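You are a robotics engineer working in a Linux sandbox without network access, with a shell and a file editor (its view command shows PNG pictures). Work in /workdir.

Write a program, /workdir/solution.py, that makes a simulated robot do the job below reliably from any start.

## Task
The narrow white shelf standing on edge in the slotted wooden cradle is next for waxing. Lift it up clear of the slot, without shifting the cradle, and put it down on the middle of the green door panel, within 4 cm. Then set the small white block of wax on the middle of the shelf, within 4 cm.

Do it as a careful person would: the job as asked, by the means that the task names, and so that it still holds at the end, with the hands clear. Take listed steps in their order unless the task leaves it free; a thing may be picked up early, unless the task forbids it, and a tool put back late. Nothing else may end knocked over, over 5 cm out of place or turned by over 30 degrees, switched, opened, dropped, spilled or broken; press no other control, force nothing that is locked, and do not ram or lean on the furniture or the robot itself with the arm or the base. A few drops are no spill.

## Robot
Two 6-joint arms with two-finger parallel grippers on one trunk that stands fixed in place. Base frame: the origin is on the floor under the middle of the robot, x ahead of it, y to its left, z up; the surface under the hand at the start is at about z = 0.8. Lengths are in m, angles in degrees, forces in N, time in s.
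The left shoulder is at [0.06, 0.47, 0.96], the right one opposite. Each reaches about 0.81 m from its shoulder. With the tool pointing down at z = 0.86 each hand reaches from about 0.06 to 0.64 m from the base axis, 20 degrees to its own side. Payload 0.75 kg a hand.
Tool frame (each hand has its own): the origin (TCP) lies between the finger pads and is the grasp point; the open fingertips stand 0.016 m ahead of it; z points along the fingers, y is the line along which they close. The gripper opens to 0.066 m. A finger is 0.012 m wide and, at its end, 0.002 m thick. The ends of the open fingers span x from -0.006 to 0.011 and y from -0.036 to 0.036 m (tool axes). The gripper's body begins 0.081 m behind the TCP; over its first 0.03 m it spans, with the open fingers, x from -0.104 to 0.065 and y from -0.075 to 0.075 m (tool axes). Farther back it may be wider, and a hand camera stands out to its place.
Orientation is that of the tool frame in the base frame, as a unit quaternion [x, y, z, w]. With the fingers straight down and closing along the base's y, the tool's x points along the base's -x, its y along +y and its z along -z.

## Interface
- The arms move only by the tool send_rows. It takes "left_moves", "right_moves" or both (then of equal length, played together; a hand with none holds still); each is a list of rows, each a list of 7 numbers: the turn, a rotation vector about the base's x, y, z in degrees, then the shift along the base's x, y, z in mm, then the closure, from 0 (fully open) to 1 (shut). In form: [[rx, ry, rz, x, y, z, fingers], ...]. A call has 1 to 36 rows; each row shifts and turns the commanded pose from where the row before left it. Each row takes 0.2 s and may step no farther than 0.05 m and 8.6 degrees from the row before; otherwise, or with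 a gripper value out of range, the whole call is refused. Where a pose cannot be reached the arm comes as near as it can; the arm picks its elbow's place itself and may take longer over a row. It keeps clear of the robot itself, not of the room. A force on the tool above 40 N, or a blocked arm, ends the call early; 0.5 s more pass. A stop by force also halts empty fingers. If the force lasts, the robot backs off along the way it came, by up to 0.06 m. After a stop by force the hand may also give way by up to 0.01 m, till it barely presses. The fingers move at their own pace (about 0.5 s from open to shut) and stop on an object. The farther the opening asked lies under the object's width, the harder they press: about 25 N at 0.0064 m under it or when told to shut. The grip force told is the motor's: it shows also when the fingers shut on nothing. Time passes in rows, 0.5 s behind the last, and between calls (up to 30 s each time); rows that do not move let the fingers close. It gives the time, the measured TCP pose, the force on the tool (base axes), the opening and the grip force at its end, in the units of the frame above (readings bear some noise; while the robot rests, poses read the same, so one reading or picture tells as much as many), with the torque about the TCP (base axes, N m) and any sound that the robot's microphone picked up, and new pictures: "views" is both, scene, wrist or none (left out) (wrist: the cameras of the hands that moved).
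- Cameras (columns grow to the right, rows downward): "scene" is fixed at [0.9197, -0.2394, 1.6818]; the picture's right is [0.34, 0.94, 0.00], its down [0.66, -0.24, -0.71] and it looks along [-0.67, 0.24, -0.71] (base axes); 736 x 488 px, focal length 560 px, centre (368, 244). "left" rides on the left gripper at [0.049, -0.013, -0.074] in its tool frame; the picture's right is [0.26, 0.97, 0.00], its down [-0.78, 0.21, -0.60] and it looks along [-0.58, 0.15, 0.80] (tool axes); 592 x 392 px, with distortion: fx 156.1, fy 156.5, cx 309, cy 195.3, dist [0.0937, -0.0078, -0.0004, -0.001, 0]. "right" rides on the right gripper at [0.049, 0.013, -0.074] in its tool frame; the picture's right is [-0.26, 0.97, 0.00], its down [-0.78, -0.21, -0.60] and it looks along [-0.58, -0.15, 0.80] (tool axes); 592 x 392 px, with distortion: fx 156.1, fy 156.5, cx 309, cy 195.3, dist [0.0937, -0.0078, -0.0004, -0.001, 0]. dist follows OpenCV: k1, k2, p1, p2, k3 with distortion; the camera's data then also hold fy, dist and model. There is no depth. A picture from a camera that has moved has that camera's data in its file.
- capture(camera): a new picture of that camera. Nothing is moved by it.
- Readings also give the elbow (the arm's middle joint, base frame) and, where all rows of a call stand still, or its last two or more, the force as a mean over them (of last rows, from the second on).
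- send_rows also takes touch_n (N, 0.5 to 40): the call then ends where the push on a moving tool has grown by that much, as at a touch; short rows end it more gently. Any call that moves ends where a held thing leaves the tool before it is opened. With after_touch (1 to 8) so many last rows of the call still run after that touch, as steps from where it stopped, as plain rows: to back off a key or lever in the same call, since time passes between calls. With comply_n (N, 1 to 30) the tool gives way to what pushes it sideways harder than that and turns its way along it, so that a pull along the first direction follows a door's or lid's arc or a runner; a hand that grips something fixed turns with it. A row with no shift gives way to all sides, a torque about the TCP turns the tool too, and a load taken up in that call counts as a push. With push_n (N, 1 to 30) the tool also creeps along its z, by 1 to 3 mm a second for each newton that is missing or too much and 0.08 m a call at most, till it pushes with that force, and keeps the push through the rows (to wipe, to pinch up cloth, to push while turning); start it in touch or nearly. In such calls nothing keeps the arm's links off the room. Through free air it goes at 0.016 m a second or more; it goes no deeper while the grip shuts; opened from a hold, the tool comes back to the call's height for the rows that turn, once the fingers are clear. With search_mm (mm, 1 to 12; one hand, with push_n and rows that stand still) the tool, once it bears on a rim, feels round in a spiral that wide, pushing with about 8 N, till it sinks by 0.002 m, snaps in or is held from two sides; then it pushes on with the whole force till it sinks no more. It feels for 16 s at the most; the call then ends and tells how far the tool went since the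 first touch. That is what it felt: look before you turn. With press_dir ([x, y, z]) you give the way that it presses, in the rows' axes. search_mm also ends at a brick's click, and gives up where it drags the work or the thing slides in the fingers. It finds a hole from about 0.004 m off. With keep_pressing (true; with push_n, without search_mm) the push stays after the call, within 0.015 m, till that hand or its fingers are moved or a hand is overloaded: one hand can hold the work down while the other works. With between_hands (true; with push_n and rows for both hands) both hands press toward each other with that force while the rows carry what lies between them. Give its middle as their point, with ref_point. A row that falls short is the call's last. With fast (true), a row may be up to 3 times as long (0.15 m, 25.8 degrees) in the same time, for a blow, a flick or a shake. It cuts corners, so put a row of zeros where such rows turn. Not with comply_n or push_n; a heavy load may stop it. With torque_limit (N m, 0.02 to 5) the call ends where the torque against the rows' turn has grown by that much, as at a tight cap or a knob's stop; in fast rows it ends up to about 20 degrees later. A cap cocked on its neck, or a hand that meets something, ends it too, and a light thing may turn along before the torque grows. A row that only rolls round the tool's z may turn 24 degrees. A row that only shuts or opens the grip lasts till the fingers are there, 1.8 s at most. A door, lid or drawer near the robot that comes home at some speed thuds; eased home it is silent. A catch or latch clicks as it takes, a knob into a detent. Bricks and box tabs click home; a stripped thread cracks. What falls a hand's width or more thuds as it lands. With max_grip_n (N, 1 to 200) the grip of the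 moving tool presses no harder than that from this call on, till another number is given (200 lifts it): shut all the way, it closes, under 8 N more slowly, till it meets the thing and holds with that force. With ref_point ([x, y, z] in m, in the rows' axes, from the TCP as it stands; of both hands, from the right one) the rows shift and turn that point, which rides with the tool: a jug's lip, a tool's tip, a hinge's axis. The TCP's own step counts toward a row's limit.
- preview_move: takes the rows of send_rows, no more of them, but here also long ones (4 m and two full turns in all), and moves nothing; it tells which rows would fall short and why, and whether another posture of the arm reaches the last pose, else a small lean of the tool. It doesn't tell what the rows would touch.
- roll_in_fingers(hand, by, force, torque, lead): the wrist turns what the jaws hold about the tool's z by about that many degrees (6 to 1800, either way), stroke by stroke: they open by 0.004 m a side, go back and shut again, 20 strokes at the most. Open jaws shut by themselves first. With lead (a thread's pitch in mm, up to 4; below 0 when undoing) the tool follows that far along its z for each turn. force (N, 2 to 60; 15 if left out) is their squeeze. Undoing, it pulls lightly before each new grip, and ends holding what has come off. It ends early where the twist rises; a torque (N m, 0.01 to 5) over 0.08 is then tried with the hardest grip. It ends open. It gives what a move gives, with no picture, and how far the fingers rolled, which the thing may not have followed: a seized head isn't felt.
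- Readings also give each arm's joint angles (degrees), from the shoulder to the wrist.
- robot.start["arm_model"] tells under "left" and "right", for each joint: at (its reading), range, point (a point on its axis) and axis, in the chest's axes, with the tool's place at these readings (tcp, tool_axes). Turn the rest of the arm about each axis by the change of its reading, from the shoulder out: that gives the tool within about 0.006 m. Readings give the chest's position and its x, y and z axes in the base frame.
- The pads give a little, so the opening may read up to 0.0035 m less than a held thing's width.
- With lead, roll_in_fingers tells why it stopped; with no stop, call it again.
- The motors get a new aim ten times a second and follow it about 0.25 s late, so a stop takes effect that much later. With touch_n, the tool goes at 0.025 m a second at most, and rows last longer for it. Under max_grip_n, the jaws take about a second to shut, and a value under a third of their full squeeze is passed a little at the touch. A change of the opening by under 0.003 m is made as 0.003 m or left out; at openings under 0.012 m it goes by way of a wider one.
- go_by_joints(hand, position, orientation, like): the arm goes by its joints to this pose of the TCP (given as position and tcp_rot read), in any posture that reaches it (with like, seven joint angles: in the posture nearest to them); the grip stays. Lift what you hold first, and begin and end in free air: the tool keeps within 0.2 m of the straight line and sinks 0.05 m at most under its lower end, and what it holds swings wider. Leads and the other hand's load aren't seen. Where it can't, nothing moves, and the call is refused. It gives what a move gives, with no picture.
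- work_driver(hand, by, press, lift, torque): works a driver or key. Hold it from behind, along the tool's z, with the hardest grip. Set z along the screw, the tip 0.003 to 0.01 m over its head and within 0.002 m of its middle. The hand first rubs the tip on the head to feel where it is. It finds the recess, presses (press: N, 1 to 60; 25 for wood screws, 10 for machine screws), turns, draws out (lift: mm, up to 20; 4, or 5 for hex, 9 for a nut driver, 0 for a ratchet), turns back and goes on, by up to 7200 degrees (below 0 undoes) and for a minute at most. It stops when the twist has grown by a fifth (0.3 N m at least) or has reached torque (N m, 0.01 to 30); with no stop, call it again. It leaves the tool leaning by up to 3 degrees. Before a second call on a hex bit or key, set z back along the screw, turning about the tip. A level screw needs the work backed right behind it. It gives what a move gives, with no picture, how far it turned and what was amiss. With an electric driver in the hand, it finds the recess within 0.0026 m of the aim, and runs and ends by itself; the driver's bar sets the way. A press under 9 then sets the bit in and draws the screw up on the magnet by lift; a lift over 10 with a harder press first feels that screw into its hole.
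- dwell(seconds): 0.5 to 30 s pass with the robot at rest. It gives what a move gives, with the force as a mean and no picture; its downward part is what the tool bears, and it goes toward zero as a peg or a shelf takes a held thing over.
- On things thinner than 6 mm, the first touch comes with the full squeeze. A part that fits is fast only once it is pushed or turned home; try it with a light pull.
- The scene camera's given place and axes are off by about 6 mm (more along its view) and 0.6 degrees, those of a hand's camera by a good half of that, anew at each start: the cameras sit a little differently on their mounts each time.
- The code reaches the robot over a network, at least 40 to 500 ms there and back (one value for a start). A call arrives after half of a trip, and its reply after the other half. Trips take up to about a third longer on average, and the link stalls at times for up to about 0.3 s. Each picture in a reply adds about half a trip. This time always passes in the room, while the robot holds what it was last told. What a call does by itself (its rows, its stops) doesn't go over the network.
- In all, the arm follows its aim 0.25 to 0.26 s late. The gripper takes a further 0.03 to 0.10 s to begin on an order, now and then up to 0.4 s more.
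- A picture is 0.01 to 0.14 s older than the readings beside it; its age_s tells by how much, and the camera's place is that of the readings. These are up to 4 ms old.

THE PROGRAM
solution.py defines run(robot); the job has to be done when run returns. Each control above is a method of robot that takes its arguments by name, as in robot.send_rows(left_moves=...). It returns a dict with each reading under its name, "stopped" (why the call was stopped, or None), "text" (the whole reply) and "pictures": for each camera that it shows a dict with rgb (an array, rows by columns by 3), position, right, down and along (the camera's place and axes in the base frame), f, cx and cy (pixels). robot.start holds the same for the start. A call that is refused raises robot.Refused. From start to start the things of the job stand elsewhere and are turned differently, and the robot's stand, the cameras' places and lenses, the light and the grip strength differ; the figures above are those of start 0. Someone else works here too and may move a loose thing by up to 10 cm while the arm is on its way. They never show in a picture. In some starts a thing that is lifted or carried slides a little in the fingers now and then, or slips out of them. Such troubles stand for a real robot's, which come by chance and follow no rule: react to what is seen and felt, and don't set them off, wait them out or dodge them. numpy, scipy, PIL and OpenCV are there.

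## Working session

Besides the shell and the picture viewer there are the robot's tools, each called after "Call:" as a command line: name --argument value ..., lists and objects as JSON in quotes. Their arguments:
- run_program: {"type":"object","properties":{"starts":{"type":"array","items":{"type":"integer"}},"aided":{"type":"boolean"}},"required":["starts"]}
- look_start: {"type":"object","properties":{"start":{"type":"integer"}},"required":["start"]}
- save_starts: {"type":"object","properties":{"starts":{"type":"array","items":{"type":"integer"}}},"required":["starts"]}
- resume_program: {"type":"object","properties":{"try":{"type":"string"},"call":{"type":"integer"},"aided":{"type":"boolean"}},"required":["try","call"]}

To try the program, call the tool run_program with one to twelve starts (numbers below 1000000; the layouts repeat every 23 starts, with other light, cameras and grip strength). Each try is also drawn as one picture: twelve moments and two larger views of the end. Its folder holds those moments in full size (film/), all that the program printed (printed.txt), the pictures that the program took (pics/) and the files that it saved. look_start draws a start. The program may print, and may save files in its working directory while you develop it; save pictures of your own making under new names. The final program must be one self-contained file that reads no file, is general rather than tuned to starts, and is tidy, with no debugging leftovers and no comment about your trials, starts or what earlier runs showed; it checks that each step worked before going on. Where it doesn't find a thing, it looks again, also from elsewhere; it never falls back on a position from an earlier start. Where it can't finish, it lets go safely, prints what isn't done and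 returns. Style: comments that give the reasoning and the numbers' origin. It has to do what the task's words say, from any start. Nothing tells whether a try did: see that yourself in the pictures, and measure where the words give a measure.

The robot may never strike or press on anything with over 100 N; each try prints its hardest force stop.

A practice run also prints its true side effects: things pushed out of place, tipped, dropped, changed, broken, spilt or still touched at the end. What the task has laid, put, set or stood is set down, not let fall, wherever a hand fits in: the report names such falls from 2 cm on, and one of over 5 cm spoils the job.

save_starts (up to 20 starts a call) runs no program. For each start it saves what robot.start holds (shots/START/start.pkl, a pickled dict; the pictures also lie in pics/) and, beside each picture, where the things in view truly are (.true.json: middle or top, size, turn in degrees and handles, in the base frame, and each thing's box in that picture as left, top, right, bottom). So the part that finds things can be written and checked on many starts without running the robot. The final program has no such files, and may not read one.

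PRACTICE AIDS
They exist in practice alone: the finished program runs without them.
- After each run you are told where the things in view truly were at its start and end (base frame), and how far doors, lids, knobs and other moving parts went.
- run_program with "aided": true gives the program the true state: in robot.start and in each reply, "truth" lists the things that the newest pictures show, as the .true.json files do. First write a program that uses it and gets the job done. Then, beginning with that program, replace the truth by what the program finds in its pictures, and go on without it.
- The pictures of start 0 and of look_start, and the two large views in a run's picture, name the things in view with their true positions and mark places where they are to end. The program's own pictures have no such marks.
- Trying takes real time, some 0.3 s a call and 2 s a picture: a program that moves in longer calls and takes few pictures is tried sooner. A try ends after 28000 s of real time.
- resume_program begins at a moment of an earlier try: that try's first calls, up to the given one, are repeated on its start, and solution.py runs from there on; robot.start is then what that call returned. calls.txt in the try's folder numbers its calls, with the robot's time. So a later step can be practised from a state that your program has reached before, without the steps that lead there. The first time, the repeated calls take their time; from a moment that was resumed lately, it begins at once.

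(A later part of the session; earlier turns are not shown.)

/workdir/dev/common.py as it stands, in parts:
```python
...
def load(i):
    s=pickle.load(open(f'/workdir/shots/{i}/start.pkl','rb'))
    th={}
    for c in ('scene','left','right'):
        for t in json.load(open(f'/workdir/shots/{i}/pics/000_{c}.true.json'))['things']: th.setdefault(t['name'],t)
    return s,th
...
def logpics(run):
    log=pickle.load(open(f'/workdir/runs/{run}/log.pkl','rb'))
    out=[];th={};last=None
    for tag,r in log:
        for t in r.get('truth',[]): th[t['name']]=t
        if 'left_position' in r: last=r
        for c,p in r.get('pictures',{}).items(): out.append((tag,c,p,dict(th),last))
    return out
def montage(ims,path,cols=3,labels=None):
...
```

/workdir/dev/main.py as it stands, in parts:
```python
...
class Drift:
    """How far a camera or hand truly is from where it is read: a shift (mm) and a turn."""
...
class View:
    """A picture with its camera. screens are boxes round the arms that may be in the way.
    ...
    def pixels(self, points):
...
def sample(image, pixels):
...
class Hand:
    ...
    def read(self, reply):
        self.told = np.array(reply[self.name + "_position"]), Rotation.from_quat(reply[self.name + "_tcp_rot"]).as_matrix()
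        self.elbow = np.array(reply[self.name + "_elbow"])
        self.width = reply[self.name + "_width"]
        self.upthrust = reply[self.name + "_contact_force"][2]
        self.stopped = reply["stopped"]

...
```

View /tmp/a.png

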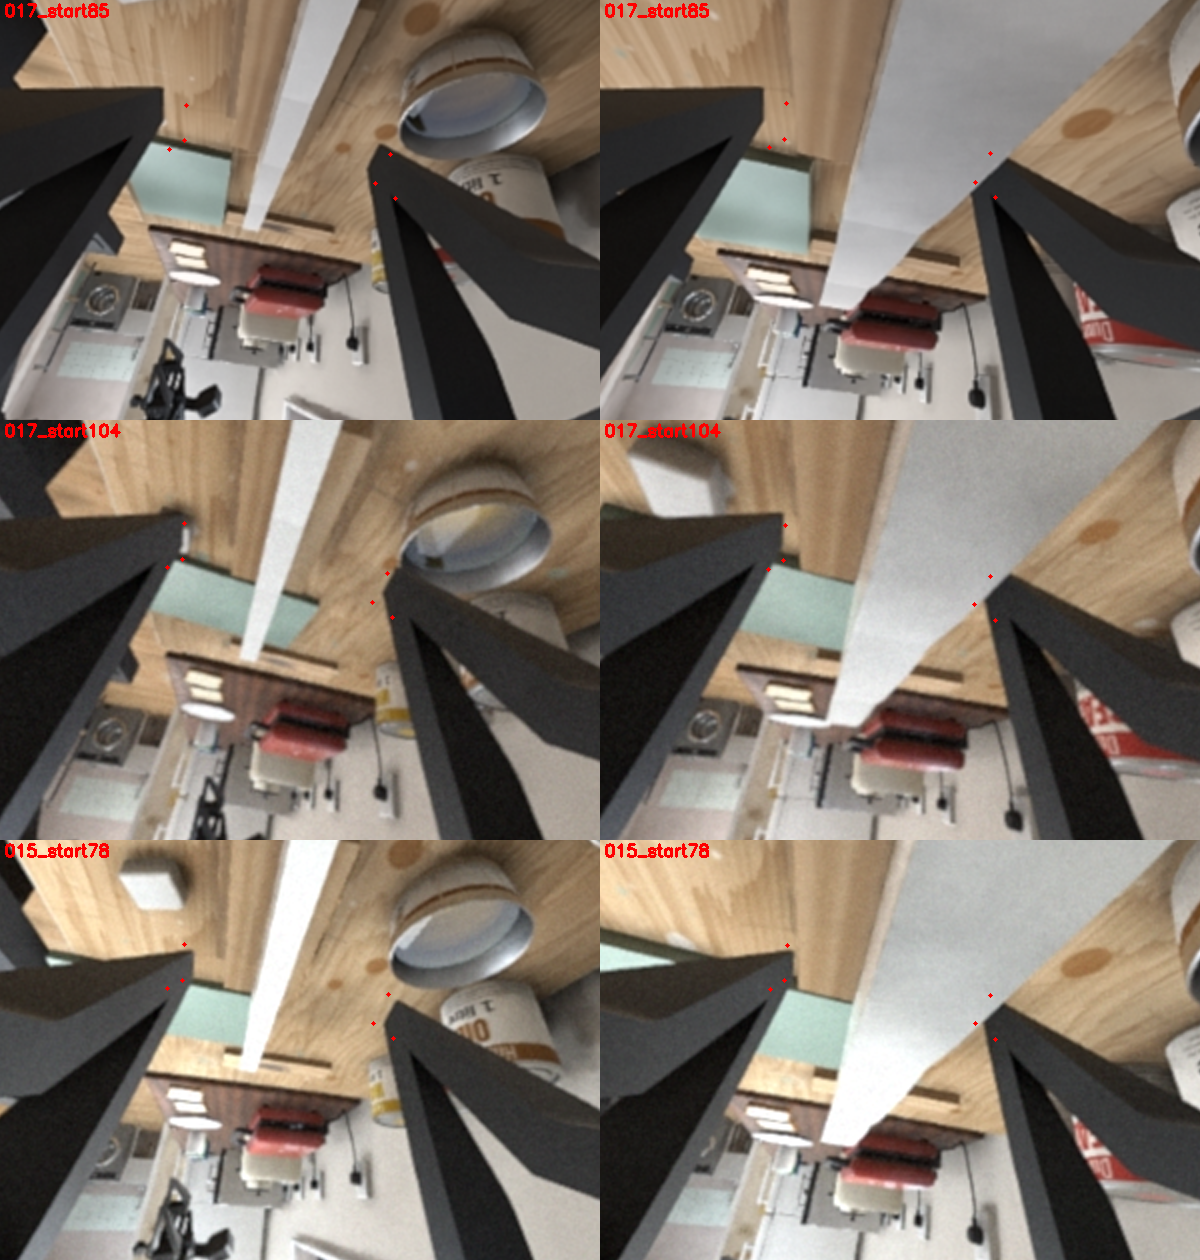

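```bash
cd /workdir/dev && cat > t37.py <<'E'
from common import *
from main import *
import sys,re,glob,os
from multiprocessing import Pool
ys=np.arange(-.05,.0501,.0005)
def one(run):
    try: P=[x for x in logpics(run) if x[0]=='take_shelf' and x[1]=='left']
    except Exception: return None
    if len(P)!=3: return None
    txt=open(f'/workdir/runs/{run}/my.txt').read()
    cs=[eval(m) for m in re.findall(r'^\s+T\d+ .*cradle\[(.*?)\]',txt,re.M)]
    if not cs: return None
    G=[]
    for tag,c,p,th,last in P:
        pos=np.array(last['left_position']);A=Rotation.from_quat(last['left_tcp_rot']).as_matrix()
        v=View(p,Drift(1,1),(),(pos,A))
        x,y=np.meshgrid(np.arange(-.012,.0121,.001),ys,indexing='ij')
        G.append(sample(v.light,v.pixels(pos+np.stack([x,y,np.full_like(x,.016)],-1)@A.T)))
    return run,(cs[-1][0]-cs[0][0])*1000,np.array(G)
if __name__=='__main__':
    runs=[os.path.basename(r) for r in sorted(glob.glob('/workdir/runs/0*')) if os.path.basename(r)>='009']
    R=[r for r in Pool(8).map(one,runs) if r]
    pickle.dump(R,open('/tmp/gaps.pkl','wb')); print(len(R))
    ims=[np.clip((np.vstack([*G,G.max(0)])+2.2)*100,0,255).astype(np.uint8) for _,_,G in R[-30:]]
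    montage([cv2.resize(i,None,fx=1.4,fy=1.6) for i in ims],'/tmp/a.png',5,['%s %+.0f'%(r[0][4:],r[1]) for r in R[-30:]])
E
python3 t37.py
```

```text
89
```

View /tmp/a.png

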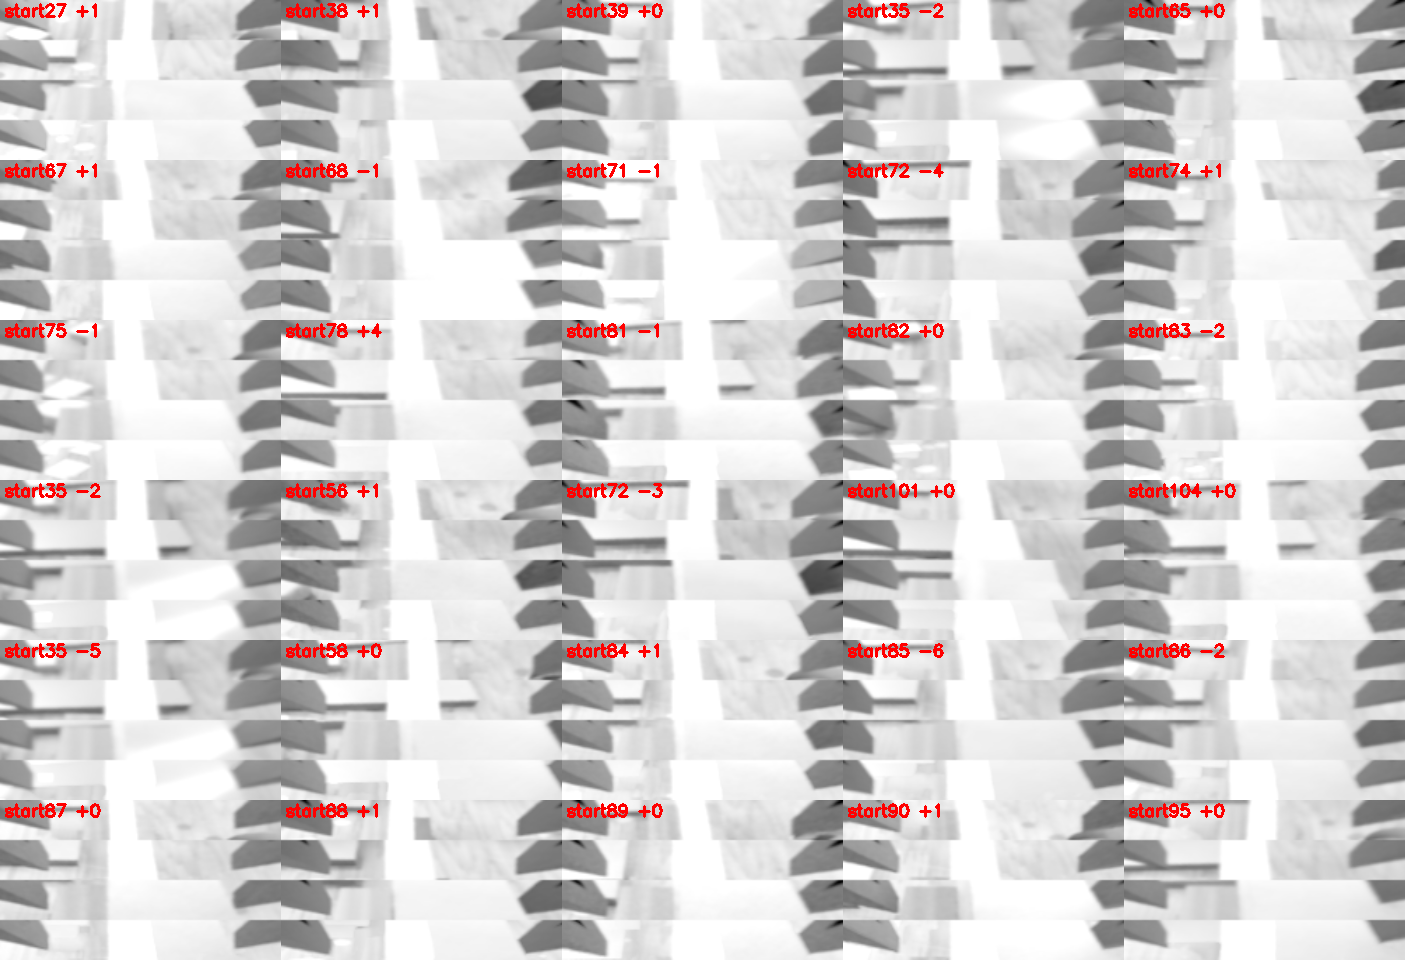

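```bash
cd /workdir/dev && cat > t38.py <<'E'
import pickle,numpy as np,cv2
import matplotlib; matplotlib.use('Agg'); import matplotlib.pyplot as plt
R=pickle.load(open('/tmp/gaps.pkl','rb')); ys=np.arange(-.05,.0501,.0005)
o=[]
for run,sh,G in R:
    L=G.max(0); e=[]
    for s in(-1,1):
        k=np.where(np.abs(s*ys-.033)<.012)[0]
        step=cv2.blur(L[:,k-3*s]-L[:,k+3*s],(1,7))
        i,j=np.unravel_index(step.argmax(),step.shape); e.append((ys[k[j]]*1000,step.max()))
    o.append((sh,(e[0][0]+e[1][0])/2,e[1][0]-e[0][0],e[0][1],e[1][1]))
o=np.array(o); print(np.polyfit(o[:,1],o[:,0],1),np.corrcoef(o[:,0],o[:,1])[0,1],o.mean(0),o.std(0),o.min(0),o.max(0))
print('resid',np.std(o[:,0]-np.polyval(np.polyfit(o[:,1],o[:,0],1),o[:,1])))
f,a=plt.subplots(1,2,figsize=(11,5));a[0].plot(o[:,1],o[:,0]+np.random.randn(len(o))*.1,'o');a[0].grid();a[0].set_xlabel('finger mid mm');a[0].set_ylabel('cradle shift mm');a[1].plot(o[:,1],o[:,2],'o');a[1].set_ylabel('gap');plt.savefig('/tmp/a.png')
E
python3 t38.py
```

```text
Traceback (most recent call last):
  File "/workdir/dev/t38.py", line 2, in <module>
    import matplotlib; matplotlib.use('Agg'); import matplotlib.pyplot as plt
    ^^^^^^^^^^^^^^^^^
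ModuleNotFoundError: No module named 'matplotlib'
```

View /tmp/a.png

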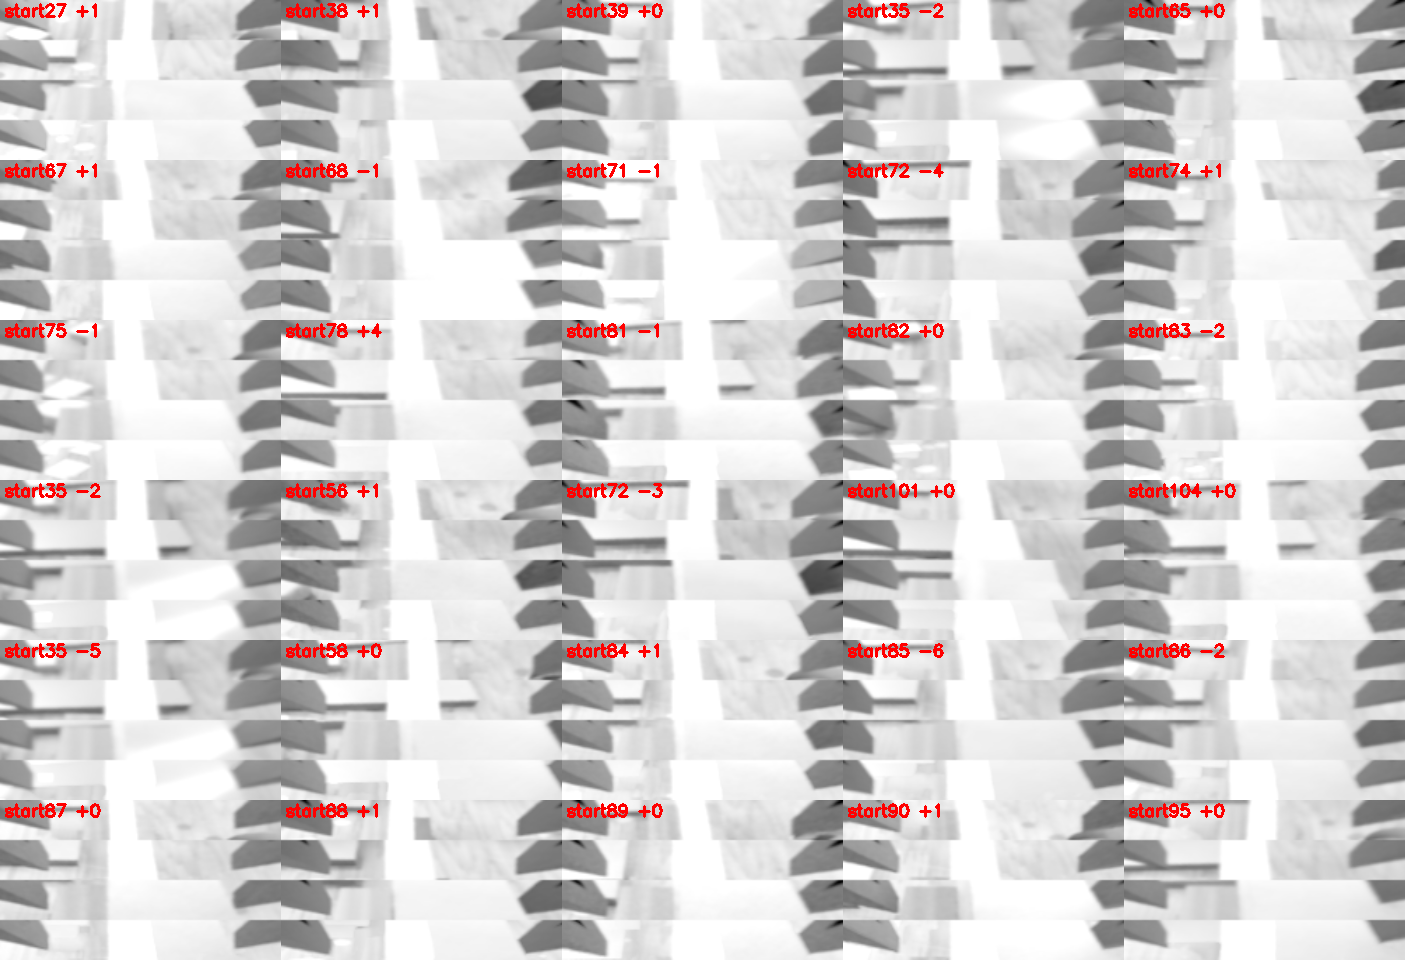

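```bash
cd /workdir/dev && sed -i '/matplotlib/d; /plt\./d' t38.py && cat >> t38.py <<'E'
for k in np.argsort(o[:,1]): print(R[k][0],'shift %+.0f mid %+.1f gap %.1f steps %.2f %.2f'%tuple(o[k]))
E
python3 t38.py
```

```text
[ 0.56898723 -0.37960813] 0.6705550202641352 [-0.19101124  0.33146067 70.58426966  0.96917104  0.95992834] [1.99930552 2.35619411 3.68128882 0.13254682 0.11820891] [-6.        -5.5       61.5        0.6154815  0.5964601] [ 5.          5.5        79.          1.30318713  1.16234171]
resid 1.4832043977911786
011_start31 shift -3 mid -5.5 gap 78.0 steps 1.30 1.13
009_start0 shift -3 mid -5.5 gap 66.0 steps 1.11 1.04
017_start85 shift -6 mid -4.7 gap 77.5 steps 1.23 0.95
011_start1 shift +0 mid -4.2 gap 75.5 steps 1.04 1.09
012_start50 shift +0 mid -4.0 gap 75.0 steps 1.01 0.66
016_start72 shift -3 mid -3.5 gap 79.0 steps 1.10 0.99
015_start72 shift -4 mid -3.5 gap 78.0 steps 1.11 0.98
011_start17 shift -5 mid -3.2 gap 70.5 steps 1.14 0.78
009_start9 shift +0 mid -2.7 gap 66.5 steps 0.93 0.93
012_start46 shift -1 mid -2.7 gap 69.5 steps 1.10 0.95
010_start16 shift -3 mid -2.5 gap 74.0 steps 1.14 1.04
010_start17 shift -1 mid -2.2 gap 71.5 steps 1.15 0.75
017_start35 shift -5 mid -2.2 gap 72.5 steps 0.91 1.00
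009_start22 shift -1 mid -2.2 gap 69.5 steps 1.05 1.10
015_start71 shift -1 mid -2.2 gap 68.5 steps 0.95 0.60
013_start40 shift -3 mid -2.0 gap 69.0 steps 1.06 0.99
009_start5 shift -2 mid -1.7 gap 66.5 steps 0.90 0.98
010_start19 shift -3 mid -1.7 gap 65.5 steps 0.80 0.78
016_start35 shift -2 mid -1.2 gap 73.5 steps 1.04 1.00
012_start44 shift -1 mid -1.2 gap 72.5 steps 0.91 0.95
013_start44 shift -1 mid -1.2 gap 72.5 steps 0.90 0.93
012_start49 shift +0 mid -1.2 gap 71.5 steps 0.92 1.12
011_start26 shift +1 mid -1.0 gap 69.0 steps 0.77 0.95
017_start86 shift -2 mid -1.0 gap 67.0 steps 0.89 0.90
015_start83 shift -2 mid -0.7 gap 70.5 steps 0.85 1.02
014_start1 shift -1 mid -0.7 gap 69.5 steps 1.29 0.96
015_start75 shift -1 mid -0.7 gap 73.5 steps 0.97 1.01
011_start9 shift -1 mid -0.7 gap 65.5 steps 1.04 0.91
010_start1 shift -1 mid -0.5 gap 71.0 steps 1.14 1.16
010_start25 shift +2 mid -0.5 gap 71.0 steps 0.75 0.73
012_start41 shift -2 mid -0.5 gap 73.0 steps 0.99 1.11
011_start28 shift -3 mid -0.5 gap 72.0 steps 0.99 0.96
013_start52 shift +2 mid -0.5 gap 72.0 steps 1.11 0.96
017_start104 shift +0 mid -0.2 gap 73.5 steps 0.93 1.03
013_start59 shift +0 mid -0.2 gap 66.5 steps 0.81 1.05
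010_start8 shift +0 mid +0.0 gap 72.0 steps 1.09 0.92
011_start29 shift -3 mid +0.0 gap 69.0 steps 1.08 1.01
011_start32 shift -1 mid +0.0 gap 66.0 steps 0.89 0.82
009_start10 shift +0 mid +0.3 gap 73.5 steps 1.18 0.88
017_start87 shift +0 mid +0.3 gap 66.5 steps 0.89 1.02
009_start4 shift +0 mid +0.3 gap 76.5 steps 0.96 1.12
014_start26 shift -1 mid +0.3 gap 65.5 steps 0.73 0.92
014_start39 shift +0 mid +0.3 gap 74.5 steps 1.01 1.02
010_start11 shift +0 mid +0.5 gap 70.0 steps 0.96 1.08
015_start67 shift +1 mid +0.5 gap 70.0 steps 0.92 0.83
012_start51 shift -1 mid +0.5 gap 65.0 steps 0.95 1.09
009_start15 shift +0 mid +0.5 gap 69.0 steps 0.88 1.00
009_start18 shift +1 mid +0.5 gap 75.0 steps 0.83 1.09
017_start89 shift +0 mid +0.5 gap 69.0 steps 1.05 1.02
013_start57 shift -1 mid +0.8 gap 68.5 steps 1.17 0.95
017_start95 shift +0 mid +1.0 gap 72.0 steps 0.94 1.01
016_start56 shift +1 mid +1.0 gap 65.0 steps 0.93 1.06
013_start54 shift +2 mid +1.0 gap 70.0 steps 0.92 1.05
015_start35 shift -2 mid +1.0 gap 78.0 steps 1.02 1.00
015_start65 shift +0 mid +1.0 gap 66.0 steps 1.00 1.05
014_start27 shift +1 mid +1.0 gap 73.0 steps 0.62 1.00
015_start82 shift +0 mid +1.3 gap 69.5 steps 0.81 1.00
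013_start60 shift +1 mid +1.3 gap 70.5 steps 0.93 1.13
011_start33 shift +2 mid +1.3 gap 70.5 steps 1.16 0.98
010_start6 shift +2 mid +1.5 gap 67.0 steps 1.02 0.88
009_start6 shift +3 mid +1.5 gap 67.0 steps 1.02 0.89
012_start43 shift -1 mid +1.5 gap 69.0 steps 1.02 0.98
012_start47 shift +4 mid +1.5 gap 66.0 steps 0.78 0.92
017_start88 shift +1 mid +1.5 gap 67.0 steps 1.09 1.11
012_start48 shift +2 mid +1.8 gap 68.5 steps 0.88 0.87
015_start68 shift -1 mid +1.8 gap 68.5 steps 1.06 1.04
013_start56 shift +2 mid +2.0 gap 67.0 steps 0.97 1.02
012_start45 shift +0 mid +2.0 gap 68.0 steps 1.01 1.02
011_start20 shift +1 mid +2.0 gap 68.0 steps 0.94 0.70
015_start81 shift -1 mid +2.0 gap 72.0 steps 0.89 0.98
017_start84 shift +1 mid +2.3 gap 69.5 steps 0.87 1.00
017_start101 shift +0 mid +2.3 gap 68.5 steps 0.99 0.82
009_start7 shift +0 mid +2.3 gap 71.5 steps 1.09 0.95
011_start27 shift +1 mid +2.8 gap 76.5 steps 0.63 1.05
010_start20 shift +1 mid +2.8 gap 74.5 steps 0.94 0.73
014_start38 shift +1 mid +3.0 gap 66.0 steps 0.87 1.01
015_start78 shift +4 mid +3.0 gap 68.0 steps 0.84 0.92
011_start30 shift +0 mid +3.0 gap 72.0 steps 0.88 0.89
009_start12 shift +3 mid +3.0 gap 69.0 steps 0.95 0.89
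012_start42 shift +1 mid +3.3 gap 67.5 steps 1.03 0.72
017_start90 shift +1 mid +3.3 gap 71.5 steps 0.83 1.16
013_start42 shift +3 mid +3.5 gap 68.0 steps 1.04 0.79
010_start24 shift +0 mid +4.0 gap 74.0 steps 0.96 0.99
013_start58 shift +1 mid +4.0 gap 76.0 steps 1.04 1.07
015_start74 shift +1 mid +4.0 gap 72.0 steps 0.93 1.01
009_start14 shift +5 mid +4.3 gap 61.5 steps 0.77 1.00
013_start53 shift +4 mid +4.3 gap 73.5 steps 1.00 1.00
017_start58 shift +0 mid +5.3 gap 78.5 steps 1.01 0.78
013_start55 shift +0 mid +5.5 gap 75.0 steps 0.66 0.71
```

```bash
cd /workdir/dev && sed -i 's/np.arange(-.012,.0121,.001)/np.arange(-.018,.0181,.001)/' t37.py && python3 t37.py && cat > t38.py <<'E'
import pickle,numpy as np,cv2
R=pickle.load(open('/tmp/gaps.pkl','rb')); ys=np.arange(-.05,.0501,.0005)
def est(G,mode):
    L=G.max(0); e=[]
    for s in(-1,1):
        k=np.where(np.abs(s*ys-.034)<.012)[0][::s]
        if mode==0:
            prof=cv2.blur(L,(1,5)).min(0)
            step=prof[k-3*s]-prof[k+3*s]; e.append((ys[k[step.argmax()]]*1000,step.max()))
        else:
            prof=cv2.blur(L,(1,5)).min(0)[k]
            th=(prof[0]+prof[-1])/2; j=(prof<th).argmax(); e.append((ys[k[j]]*1000,prof[0]-prof[-1]))
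    return (e[0][0]+e[1][0])/2,e[1][0]-e[0][0],e[0][1],e[1][1]
np.set_printoptions(precision=2,suppress=True)
for mode in(0,1):
    o=np.array([(sh,*est(G,mode)) for run,sh,G in R])
    print(np.polyfit(o[:,1],o[:,0],1),np.corrcoef(o[:,0],o[:,1])[0,1],o.mean(0),o.std(0),o.min(0),o.max(0))
    print('resid',np.std(o[:,0]-np.polyval(np.polyfit(o[:,1],o[:,0],1),o[:,1])))
for k in np.argsort(o[:,1]): print(R[k][0][4:],'%+.0f %+.1f g%.0f'%tuple(o[k][:3]),end=' | ')
E
python3 t38.py
```

```text
89
[0.25 0.15] 0.3164015432796701 [-0.19 -1.38 73.91  0.89  0.9 ] [2.   2.55 5.34 0.13 0.12] [-6.   -8.75 61.5   0.52  0.53] [ 5.    4.   90.5   1.17  1.06]
resid 1.896591910401011
[ 0.46 -0.04] 0.5775042921943456 [-0.19 -0.33 72.48  1.21  1.16] [2.   2.52 5.31 0.41 0.23] [-6.   -7.   62.    0.68  0.54] [ 5.    4.75 89.    2.12  2.25]
resid 1.632208334116476
start17 -5 -7.0 g63 | start22 -1 -4.7 g76 | start59 +0 -4.5 g76 | start46 -1 -4.5 g74 | start32 -1 -4.0 g75 | start44 -1 -3.7 g79 | start44 -1 -3.7 g79 | start29 -3 -3.7 g79 | start89 +0 -3.5 g78 | start104 +0 -3.2 g80 | start25 +2 -3.2 g78 | start31 -3 -3.2 g74 | start35 -5 -3.0 g72 | start88 +1 -3.0 g76 | start50 +0 -3.0 g75 | start52 +2 -3.0 g77 | start18 +1 -2.7 g83 | start39 +0 -2.5 g81 | start17 -1 -2.5 g72 | start75 -1 -2.5 g78 | start15 +0 -2.5 g75 | start40 -3 -2.2 g71 | start72 -4 -2.2 g74 | start4 +0 -2.2 g82 | start35 -2 -2.2 g74 | start72 -3 -2.0 g74 | start5 -2 -2.0 g68 | start45 +0 -2.0 g77 | start85 -6 -2.0 g76 | start81 -1 -2.0 g81 | start49 +0 -1.5 g73 | start19 -3 -1.5 g84 | start71 -1 -1.5 g69 | start0 -3 -1.5 g82 | start9 +0 -1.5 g66 | start1 +0 -1.2 g71 | start60 +1 -1.0 g76 | start58 +1 -1.0 g86 | start1 -1 -1.0 g71 | start26 -1 -1.0 g69 | start1 -1 -1.0 g71 | start83 -2 -0.7 g72 | start16 -3 -0.7 g72 | start41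 -2 -0.7 g74 | start35 -2 -0.7 g77 | start9 -1 -0.7 g67 | start28 -3 -0.5 g73 | start86 -2 -0.2 g67 | start26 +1 +0.0 g67 | start65 +0 +0.0 g67 | start87 +0 +0.0 g67 | start10 +0 +0.3 g75 | start57 -1 +0.3 g70 | start58 +0 +0.5 g89 | start51 -1 +0.5 g66 | start27 +1 +0.8 g75 | start95 +0 +1.0 g73 | start12 +3 +1.0 g73 | start27 +1 +1.0 g80 | start11 +0 +1.3 g69 | start48 +2 +1.3 g70 | start43 -1 +1.3 g71 | start68 -1 +1.3 g71 | start54 +2 +1.5 g69 | start33 +2 +1.5 g71 | start67 +1 +1.5 g69 | start82 +0 +1.5 g70 | start20 +1 +1.8 g70 | start47 +4 +2.0 g66 | start56 +1 +2.0 g64 | start7 +0 +2.0 g72 | start55 +0 +2.0 g71 | start84 +1 +2.3 g70 | start78 +4 +2.5 g69 | start101 +0 +2.8 g68 | start38 +1 +2.8 g67 | start6 +2 +3.0 g65 | start6 +3 +3.0 g65 | start56 +2 +3.0 g65 | start42 +3 +3.0 g69 | start30 +0 +3.3 g72 | start42 +1 +3.3 g69 | start20 +1 +3.3 g74 | start90 +1 +3.3 g72 | start8 +0 +4.0 g65 | start14 +5 +4.0 g62 | start74 +1 +4.0 g73 | start24 +0 +4.3 g71 | start53 +4 +4.8 g71 | 
```

```bash
cd /workdir && wc -l dev/main.py && cat dev/main.py | sed -n 1,420p
```

```text
1170 dev/main.py
"""Lifts the shelf out of its cradle, lays it on the green door panel and sets the wax block on it.

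The hands truly lie some degrees from where they are read, and the force readings are mostly
friction. So every step is steered by sight: box models of the things are fitted to the edges in
the pictures, together with the error of each camera's pose.
Lengths are in m and angles in degrees; only the spreads of the fits are in mm.
"""
import itertools

import cv2
import numpy as np
from scipy.optimize import least_squares
from scipy.spatial.transform import Rotation

UP = np.array([0.0, 0.0, 1.0])
TABLE_Z = 0.8


# ---------------------------------------------------------------- geometry

def turn(vector):
    return Rotation.from_rotvec(vector, degrees=True).as_matrix()


def rotvec(matrix):
    return Rotation.from_matrix(matrix).as_rotvec(degrees=True)


def heading(angle):
    return turn(angle * UP)[:, 0]


def bearing(vector):
    return np.degrees(np.arctan2(vector[1], vector[0]))


def wrap(angle, period=360):
    return (angle + period / 2) % period - period / 2


def apart(a, b):
    """Distance seen from above."""
    return np.linalg.norm((a - b)[:2])


def ramp(x, zero, one):
    return np.clip((x - zero) / (one - zero), 0.0, 1.0)


class Box:
    """A thing as a box; size is along the columns of axes. band is the width of a strip on its +y side."""

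    def __init__(self, centre, axes, size, colour=None, band=None):
        self.centre = np.array(centre, float)
        self.axes = axes
        self.size = np.array(size, float)
        self.colour = colour
        self.band = band

    def at(self, centre, axes=None):
        return Box(centre, self.axes if axes is None else axes, self.size, self.colour, self.band)

    def moved(self, step):
        """Shifted by step[:3] (mm: lengthwise, across and up) and turned about its middle by step[3:]."""
        return self.at(self.centre + turn(self.yaw * UP) @ step[:3] / 1000, turn(step[3:]) @ self.axes)

    def step_to(self, other):
        return np.concatenate([turn(-self.yaw * UP) @ (other.centre - self.centre) * 1000, rotvec(other.axes @ self.axes.T)])

    @property
    def yaw(self):
        return bearing(self.axes[:, 0])

    @property
    def extent(self):
        """Half its size along the base's axes."""
        return np.abs(self.axes) @ self.size / 2

    @property
    def top(self):
        return self.centre[2] + self.extent[2]

    def distance(self, points):
        """How far the points are from the box; below 0 inside it."""
        beyond = np.abs((points - self.centre) @ self.axes) - self.size / 2
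        return np.linalg.norm(np.maximum(beyond, 0), axis=-1) + np.minimum(beyond.max(-1), 0)

    def covers(self, points, margin):
        """Which of the points lie over or under this level box, widened by margin."""
        return (np.abs((points - self.centre) @ self.axes)[..., :2] < self.size[:2] / 2 + margin).all(-1)

    def hides(self, eye, points):
        """Which of the points lie behind this box as seen from eye (slab test)."""
        origin = (eye - self.centre) @ self.axes
        ray = (points - eye) @ self.axes + 1e-12
        a, b = (-self.size / 2 - origin) / ray, (self.size / 2 - origin) / ray
        enter, leave = np.minimum(a, b).max(-1), np.maximum(a, b).min(-1)
        return (enter < leave) & (enter < 1) & (leave > 0)

    def edge_points(self, spacing):
        """Points along the 12 edges in the box's axes, each with its piece of edge, the normals of the
        two faces that meet there, the way out of the box, whether it is on the band, and whether it is
        below the top of a block (thicker than the boards)."""
        rows, unit = [], np.eye(3)
        for k, a, b in itertools.product(range(3), (-1, 1), (-1, 1)):
            first, second = a * unit[(k + 1) % 3], b * unit[(k + 2) % 3]
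            count = max(1, round(self.size[k] / spacing))
            for s in (np.arange(count) + 0.5) / count - 0.5:
                point = (s * unit[k] + (first + second) / 2) * self.size
                rows.append((point, unit[k] * self.size[k] / count, first, second))
        points, along, first, second = np.swapaxes(np.array(rows), 0, 1)
        outward = first + second
        banded = (outward[:, 1] > 0) & (self.band is not None)
        if self.band is not None:
            points[banded] = points[banded] * [1, 1, self.band / self.size[2]] + [0, 0.002, 0]
            outward[banded, 1] = 0
        return points, along, first, second, outward, banded, (outward[:, 2] <= 0) & (self.size[2] > 0.02)


# The things' sizes. The shelf's upper edge carries a strip that is 2 mm high and wider than the
# board; it is what a hand sees from above. The cradle's slot holds the shelf 18 mm over the table.
LEVEL = np.eye(3)
BOARD = Box([0, 0, TABLE_Z + 0.008], LEVEL, [0.32, 0.12, 0.016], "white")
STANDING = Box([0, 0, TABLE_Z + 0.078], turn([90, 0, 0]), BOARD.size, "white", band=0.0215)
DOOR = Box([0, 0, TABLE_Z + 0.008], LEVEL, [0.296, 0.176, 0.016], "green")
# The wax is 50 x 40 x 25 mm, but with its rounded edges it looks this large.
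WAX_SIZE = np.array([0.0475, 0.0375, 0.024])
# The plate that the arms stand on ends 0.18 m ahead and is 3 cm higher than the table.
PLATE = Box([-0.02, 0, TABLE_Z - 0.02], LEVEL, [0.4, 1.4, 0.1])
# The part of the table that is searched: corners (x, y).
BENCH = np.array([0.19, -0.4]), np.array([0.66, 0.55])


def cradle_of(shelf):
    """The cradle under a standing shelf: its cheeks and its wider foot."""
    axes, middle = turn(shelf.yaw * UP), shelf.centre[:2]
    return [Box([*middle, TABLE_Z + 0.03], axes, [0.2, 0.08, 0.06]),
            Box([*middle, TABLE_Z + 0.009], axes, [0.2, 0.12, 0.018])]


# ---------------------------------------------------------------- sight

class Drift:
    """How far a camera or hand truly is from where it is read: a shift (mm) and a turn."""

    def __init__(self, mm, degrees):
        self.spread = np.repeat([float(mm), float(degrees)], 3)
        self.set(np.zeros(6))

    def set(self, value):
        self.value, self.shift, self.twist = value, value[:3] / 1000, turn(value[3:])

    def settle(self):
        """Keeps it as it is from now on, so that a half-hidden thing can't pull it away."""
        self.spread = np.zeros(6)

    @property
    def settled(self):
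        return not self.spread.any()


class View:
    """A picture with its camera. screens are boxes round the arms that may be in the way.
    For a hand's camera, tool is the hand's pose as read."""

    def __init__(self, picture, drift, screens=(), tool=None):
        self.drift, self.screens = drift, screens
        self.told_eye = np.array(picture["position"], float)
        self.told_axes = np.column_stack([picture[key] for key in ("right", "down", "along")])
        self.focal = np.array([picture["f"], picture.get("fy", picture["f"])])
        self.middle = np.array([picture["cx"], picture["cy"]]) - 0.5
        self.dist = picture.get("dist", np.zeros(5))
        self.pivot, self.fingers = self.told_eye, []
        if tool is not None:
            # A hand errs mostly by a turn about its TCP. Its open fingers are two blocks in the
            # camera's axes, from 3 mm inside their pads outward and from just past their tips back.
            self.pivot, axes = tool
            self.fingers = [Box((self.pivot + axes @ [-0.044, side, -0.042] - self.told_eye) @ self.told_axes,
                                self.told_axes.T @ axes, [0.112, 0.12, 0.12]) for side in (-0.09, 0.09)]

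        # Colours are taken as logarithms and relative to the table's wood, which cancels the
        # camera's exposure and cast. White is about 0.4 cooler than wood, the door also greener.
        self.rgb = picture["rgb"].astype(np.float32)
        self.sharp = cv2.GaussianBlur(self.rgb, (0, 0), 0.6)
        red, green, blue = np.moveaxis(np.log(cv2.GaussianBlur(self.rgb, (0, 0), 0.9) + 8), 2, 0)
        tint = np.dstack([(red + green + blue) / 3, red - blue, green - (red + blue) / 2])
        self.light, warm, green = np.moveaxis(tint - self.wood(tint), 2, 0)
        greenish = ramp(green - 0.09 * warm, 0.02, 0.06)
        self.maps = {"white": ramp(warm, -0.05, -0.35) * (1 - greenish) * ramp(self.light, -0.7, -0.3),
                     "green": ramp(warm, -0.15, -0.4) * greenish * ramp(self.light, -1.3, -0.9)}

    def wood(self, tint):
        """The tint of the table: of what lies in its plane, the warmest part that isn't dark."""
        x, y = np.mgrid[0.22:0.7:0.005, -0.4:0.6:0.005]
        pixels, inside = self.project(np.stack([x, y, np.full_like(x, TABLE_Z)], -1))
        pixels = np.unique(pixels[inside] // 8, axis=0) * 8 + 4   # so that far parts count no more than they show
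        tint = sample(tint, pixels) if inside.any() else tint.reshape(-1, 3)
        tint = tint[tint[:, 0] > np.percentile(tint[:, 0], 90) - 0.7]
        return np.median(tint[tint[:, 1] > np.percentile(tint[:, 1], 80) - 0.15], 0)

    @property
    def eye(self):
        return self.pivot + self.drift.shift + self.drift.twist @ (self.told_eye - self.pivot)

    def local(self, points):
        return (points - self.eye) @ (self.drift.twist @ self.told_axes)

    def pixels(self, points):
        local = self.local(points)
        flat = local[..., :2] / np.maximum(local[..., 2:], 1e-3)
        r2 = np.minimum((flat ** 2).sum(-1, keepdims=True), 6.0)   # the lens model folds back beyond this
        k1, k2, p1, p2, _ = self.dist
        x, y = flat[..., :1], flat[..., 1:]
        bent = flat * (1 + k1 * r2 + k2 * r2 ** 2) + 2 * (p1 * y + p2 * x) * flat + r2 * np.array([p2, p1])
        return bent * self.focal + self.middle

    def project(self, points):
        """The points' pixels, and which of them are in the picture and not behind the robot."""
        local, pixels = self.local(points), self.pixels(points)
        limit = np.array(self.rgb.shape[1::-1]) - 4
        inside = (local[..., 2] > 0.01) & (pixels > 3).all(-1) & (pixels < limit).all(-1)
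        for finger in self.fingers:
            inside &= ~finger.hides(np.zeros(3), local)
        for screen in self.screens:
            inside &= ~screen.hides(self.eye, points)
        return pixels, inside

    def mark_plain(self, board):
        """Marks a lying board's top as a plain ground: any edge in it belongs to a thing on it."""
        corners = np.array([[-1, -1, 1], [1, -1, 1], [1, 1, 1], [-1, 1, 1]]) * (board.size / 2 - [0.007, 0.007, 0])
        rim = np.linspace(corners, np.roll(corners, -1, 0), 10, axis=1).reshape(-1, 3)
        pixels = np.clip(self.pixels(board.centre + rim @ board.axes.T), -2000, 2000).astype(np.int32)
        self.maps["plain"] = cv2.fillPoly(np.zeros_like(self.light), [pixels], 1.0)

    def outline(self, centres, axes, shape, hidden_by):
        """For edge points (shape) of boxes at these poses: their pixels, outward normals, lengths in
        pixels (0 where unseen), whether they are on the rim, where the colour has to change, and
        whether they are low on a block, whose shaded sides may take on the colour of the wood."""
        points, along, first, second, outward = [x @ np.swapaxes(axes, -1, -2) for x in shape[:5]]
        points = points + centres[..., None, :]
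        sight = self.eye - points
        faces = (first * sight).sum(-1) > 0, (second * sight).sum(-1) > 0
        pixels, seen = self.project(points)
        seen &= faces[0] | faces[1]
        for other in hidden_by:
            seen &= ~other.hides(self.eye, points)
        tangent = (self.pixels(points + 0.1 * along) - pixels) * 10
        length = np.linalg.norm(tangent, axis=-1) + 1e-9
        normal = np.stack([tangent[..., 1], -tangent[..., 0]], -1) / length[..., None]
        outward = self.pixels(points + 1e-3 * outward) - pixels
        normal *= np.where((normal * outward).sum(-1) < 0, -1, 1)[..., None]
        return pixels, normal, length * seen, (faces[0] != faces[1]) | shape[5], shape[6]

    def step(self, colour, inner, outer):
        """How clearly an edge with this colour inside runs between the pixels, up to 1.
        On a plain ground, white on white, only the brightness changes."""
        within, beyond = sample(self.maps[colour], inner), sample(self.maps[colour], outer)
        return self.crease(inner, outer) * within * beyond if colour == "plain" else within - beyond

    def crease(self, inner, outer):
        """How clearly the brightness changes between the pixels, up to 1; the dark robot doesn't count."""
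        a, b = sample(self.light, inner), sample(self.light, outer)
        return ramp(np.abs(a - b), 0.02, 0.2) * ramp(np.minimum(a, b), -1.2, -0.8)


def sample(image, pixels):
    flat = pixels.reshape(-1, 2).astype(np.float32)
    count = len(flat)
    flat = np.resize(flat, (count // 1024 + 1, 1024, 2))   # remap takes at most 32767 a side
    values = cv2.remap(np.ascontiguousarray(image, np.float32), flat, None, cv2.INTER_LINEAR,
                       borderMode=cv2.BORDER_REPLICATE)
    return values.reshape(-1, *image.shape[2:])[:count].reshape(*pixels.shape[:-1], *image.shape[2:])


def edge_scores(view, box, centres, axes, gap, hidden_by):
    """For each pose: how many pixels of the box's edges show (felt up to gap pixels to either side),
    and how many are in view. The shaded edges inside the rim tell a block from a spot of paint."""
    shape = box.edge_points(max(box.size.max() / 16, 0.012))
    scores = []
    for i in range(0, len(centres), 2000):
        pixels, normal, length, rim, low = view.outline(centres[i:i + 2000], axes[i:i + 2000], shape, hidden_by)
        step = sum(view.step(box.colour, pixels - g * normal, pixels + g * normal) for g in (gap / 2, gap)) / 2
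        inner, outer = pixels - gap / 2 * normal, pixels + gap / 2 * normal
        crease = view.crease(inner, outer)
        coloured = np.maximum(sample(view.maps[box.colour], inner), sample(view.maps[box.colour], outer))
        if box.colour != "plain":
            step = np.where(rim, step, np.maximum(np.abs(step), crease * coloured))
            step = np.where(low, np.maximum(step, 0.6 * crease), step)
        scores.append([(length * step).sum(1), length.sum(1)])
    return np.concatenate(scores, axis=1)


def likeness(views, box, hidden_by=()):
    """The share of the box's edges that the views show; a box that is mostly out of sight counts low."""
    shown, seen = sum(edge_scores(v, box, box.centre[None], box.axes[None], 4, hidden_by)[:, 0] for v in views)
    return shown / (seen + 30)


def search(view, box, window, step, yaws, hidden_by=(), keep=1, allowed=None):
    """Tries the box at a grid of places and turns about the vertical; gives the best distinct poses."""
    low, high = window
    x, y = np.mgrid[low[0]:high[0]:step, low[1]:high[1]:step]
    centres = np.column_stack([x.ravel(), y.ravel(), np.full(x.size, box.centre[2])])
    # Only places where the middle of its top has the colour, or is covered, are worth trying.
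    tops = centres + UP * box.extent[2]
    pixels, inside = view.project(tops)
    likely = inside & (sample(cv2.dilate(view.maps[box.colour], np.ones((5, 5))), pixels) > 0.4)
    for other in [*hidden_by, *view.screens]:
        likely |= other.hides(view.eye, tops) & (box.size[0] > 0.1)
    if allowed is not None:
        likely &= allowed(centres)
    centres = centres[likely]
    if not len(centres):
        return []
    gap = np.clip(step * view.focal[0] / np.median(np.linalg.norm(centres - view.eye, axis=1)), 3, 16)
    axes = np.tile(turn(np.outer(yaws, UP)) @ box.axes, (len(centres), 1, 1))
    centres = np.repeat(centres, len(yaws), 0)
    scores = edge_scores(view, box, centres, axes, gap, hidden_by)[0]
    found = []
    while len(found) < keep and scores.max() > 10:
        best = scores.argmax()
        found.append(box.at(centres[best], axes[best]))
        scores[np.linalg.norm(centres - centres[best], axis=1) < 0.03] = 0
    return found


def match_edges(view, box, reach, hidden_by):
    """Looks up to reach pixels to either side of the box's edges for the true ones. A wide reach
    trusts only the change of colour at the rim; a narrow one takes the sharpest step at any edge."""
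    shape = box.edge_points(0.005)
    # The shaded sides of a lying board may or may not show its colour, so that changes anywhere on them.
    vague = (shape[4][:, 2] <= 0) & (reach > 3) & (box.extent[2] < 0.01)
    shape[0][vague, 2] = 0
    pixels, normal, length, rim, low = view.outline(box.centre, box.axes, shape, hidden_by)
    use = (length > 0) & (rim & ~low | (reach <= 3))
    points, pixels, normal, length = shape[0][use], pixels[use], normal[use], length[use]
    if not use.any():
        return points, pixels, normal, length, length
    offsets = np.arange(-reach, reach + 0.1, 0.5)
    across = normal[:, None]
    line = pixels[:, None] + offsets[:, None] * across
    step = view.step(box.colour, line - 2 * across, line + 2 * across)
    if reach > 3:
        strength, least = step * (1 - 0.4 * (offsets / reach) ** 2), 0.15
    else:
        contrast = np.linalg.norm(sample(view.sharp, line - 0.7 * across) - sample(view.sharp, line + 0.7 * across), axis=-1)
        coloured = sample(view.maps[box.colour], line - 2 * across) > 0.3
        contrast *= np.where((rim & ~shape[5])[use, None], ramp(step, 0.03, 0.15), coloured)
        strength, least = contrast, 8.0   # grey levels; the grain stays below
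    best = np.clip(strength.argmax(1), 1, len(offsets) - 2)
    before, peak, after = (strength[np.arange(len(best)), best + k] for k in (-1, 0, 1))
    good = (peak > least) & (peak >= np.maximum(before, after))
    offset = offsets[best] + 0.25 * (after - before) / np.maximum(2 * peak - before - after, 1e-6)
    # A match is as sure as its reach allows, and no surer than the things are true to a box: 1 mm.
    rough = np.where(vague[use], box.size[2], 0.001) * view.focal[0] / view.local(box.centre + points @ box.axes.T)[:, 2]
    doubt = np.hypot(max(0.6, reach / 4), rough)
    # Neighbours err alike, so 30 pixels of edge count as one measurement.
    weight = np.sqrt(np.minimum(length / 30, 1))
    return points[good], (pixels + offset[:, None] * normal)[good], normal[good], weight[good], doubt[good]


WIDE, NARROW = (20, 14, 9, 6, 4, 2.5, 2.5), (8, 5, 3, 2.5)
# How far a fit may move a thing (see Box.moved).
IN_HAND, IN_SLOT, FIXED = [12, 12, 12, 4, 4, 4], [0, 8, 0, 0, 0, 1.5], [0] * 6
ON_TABLE, SIDEWAYS = [30, 30, 0, 0, 0, 15], [0, 30, 0, 0, 0, 15]


def fit(views, boxes, spreads, reaches, hidden_by=(), with_drifts=True, starts=None):
    """Moves the boxes (by about their spreads) and the views' drifts till the edges agree.
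    starts are where the boxes seem to be under the drifts as they are now."""
    now = starts or boxes
    drifts = list(dict.fromkeys(view.drift for view in views)) if with_drifts else []
    spread = np.concatenate([drift.spread for drift in drifts] + list(spreads)).astype(float)
    state = np.concatenate([drift.value for drift in drifts] + [box.step_to(start) for box, start in zip(boxes, now)])
    free = spread > 0
    if not free.any():
        return boxes

    def apply(values):
        state[free] = values
        parts = state.reshape(-1, 6).copy()
        for drift, part in zip(drifts, parts):
            drift.set(part)
        return [box.moved(part) for box, part in zip(boxes, parts[len(drifts):])]

    def residuals(values):
        moved = apply(values)
        out = [values / spread[free]]
        for view, k, (points, pixels, normal, weight, doubt) in matches:
            miss = ((view.pixels(moved[k].centre + points @ moved[k].axes.T) - pixels) * normal).sum(1) / doubt
            out.append(1.5 * weight * np.sign(miss) * np.sqrt(np.log1p(miss ** 2)))   # Cauchy loss
        return np.concatenate(out)

    for reach in reaches:
        matches = [(view, k, match_edges(view, box, reach, [*hidden_by, *now[:k], *now[k + 1:]]))
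                   for view in views for k, box in enumerate(now)]
        now = apply(least_squares(residuals, state[free], x_scale=np.minimum(spread[free], 5), max_nfev=8).x)
    return now


def find(views, box, window, step, yaws, hidden_by=(), allowed=None, spread=ON_TABLE):
    """Searches each view for the box; gives the place that all views together bear out best, and its likeness."""
    best, best_likeness = None, 0.0
    for view in views:
        for guess in search(view, box, window, step, yaws, hidden_by, 4, allowed):
            found, = fit(views, [guess], [spread], NARROW, hidden_by, with_drifts=False)
            score = likeness(views, found, hidden_by)
            if score > best_likeness:
                best, best_likeness = found, score
    return best, best_likeness


def find_anew(views, *what, **how):
    """find for a hand's first look from a new posture. Its camera may point 8 degrees higher or lower than
    read, and things then seem too large or small for their place; so it searches for that angle too."""
    drift, tries = views[0].drift, []
    for pitch in range(-9, 10, 3):
        drift.set(np.concatenate([np.zeros(3), pitch * views[0].told_axes[:, 0]]))
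        found, score = find(views, *what, **how)
        tries.append((score - 0.001 * pitch ** 2, drift.value, found, score))   # small angles are likelier
```

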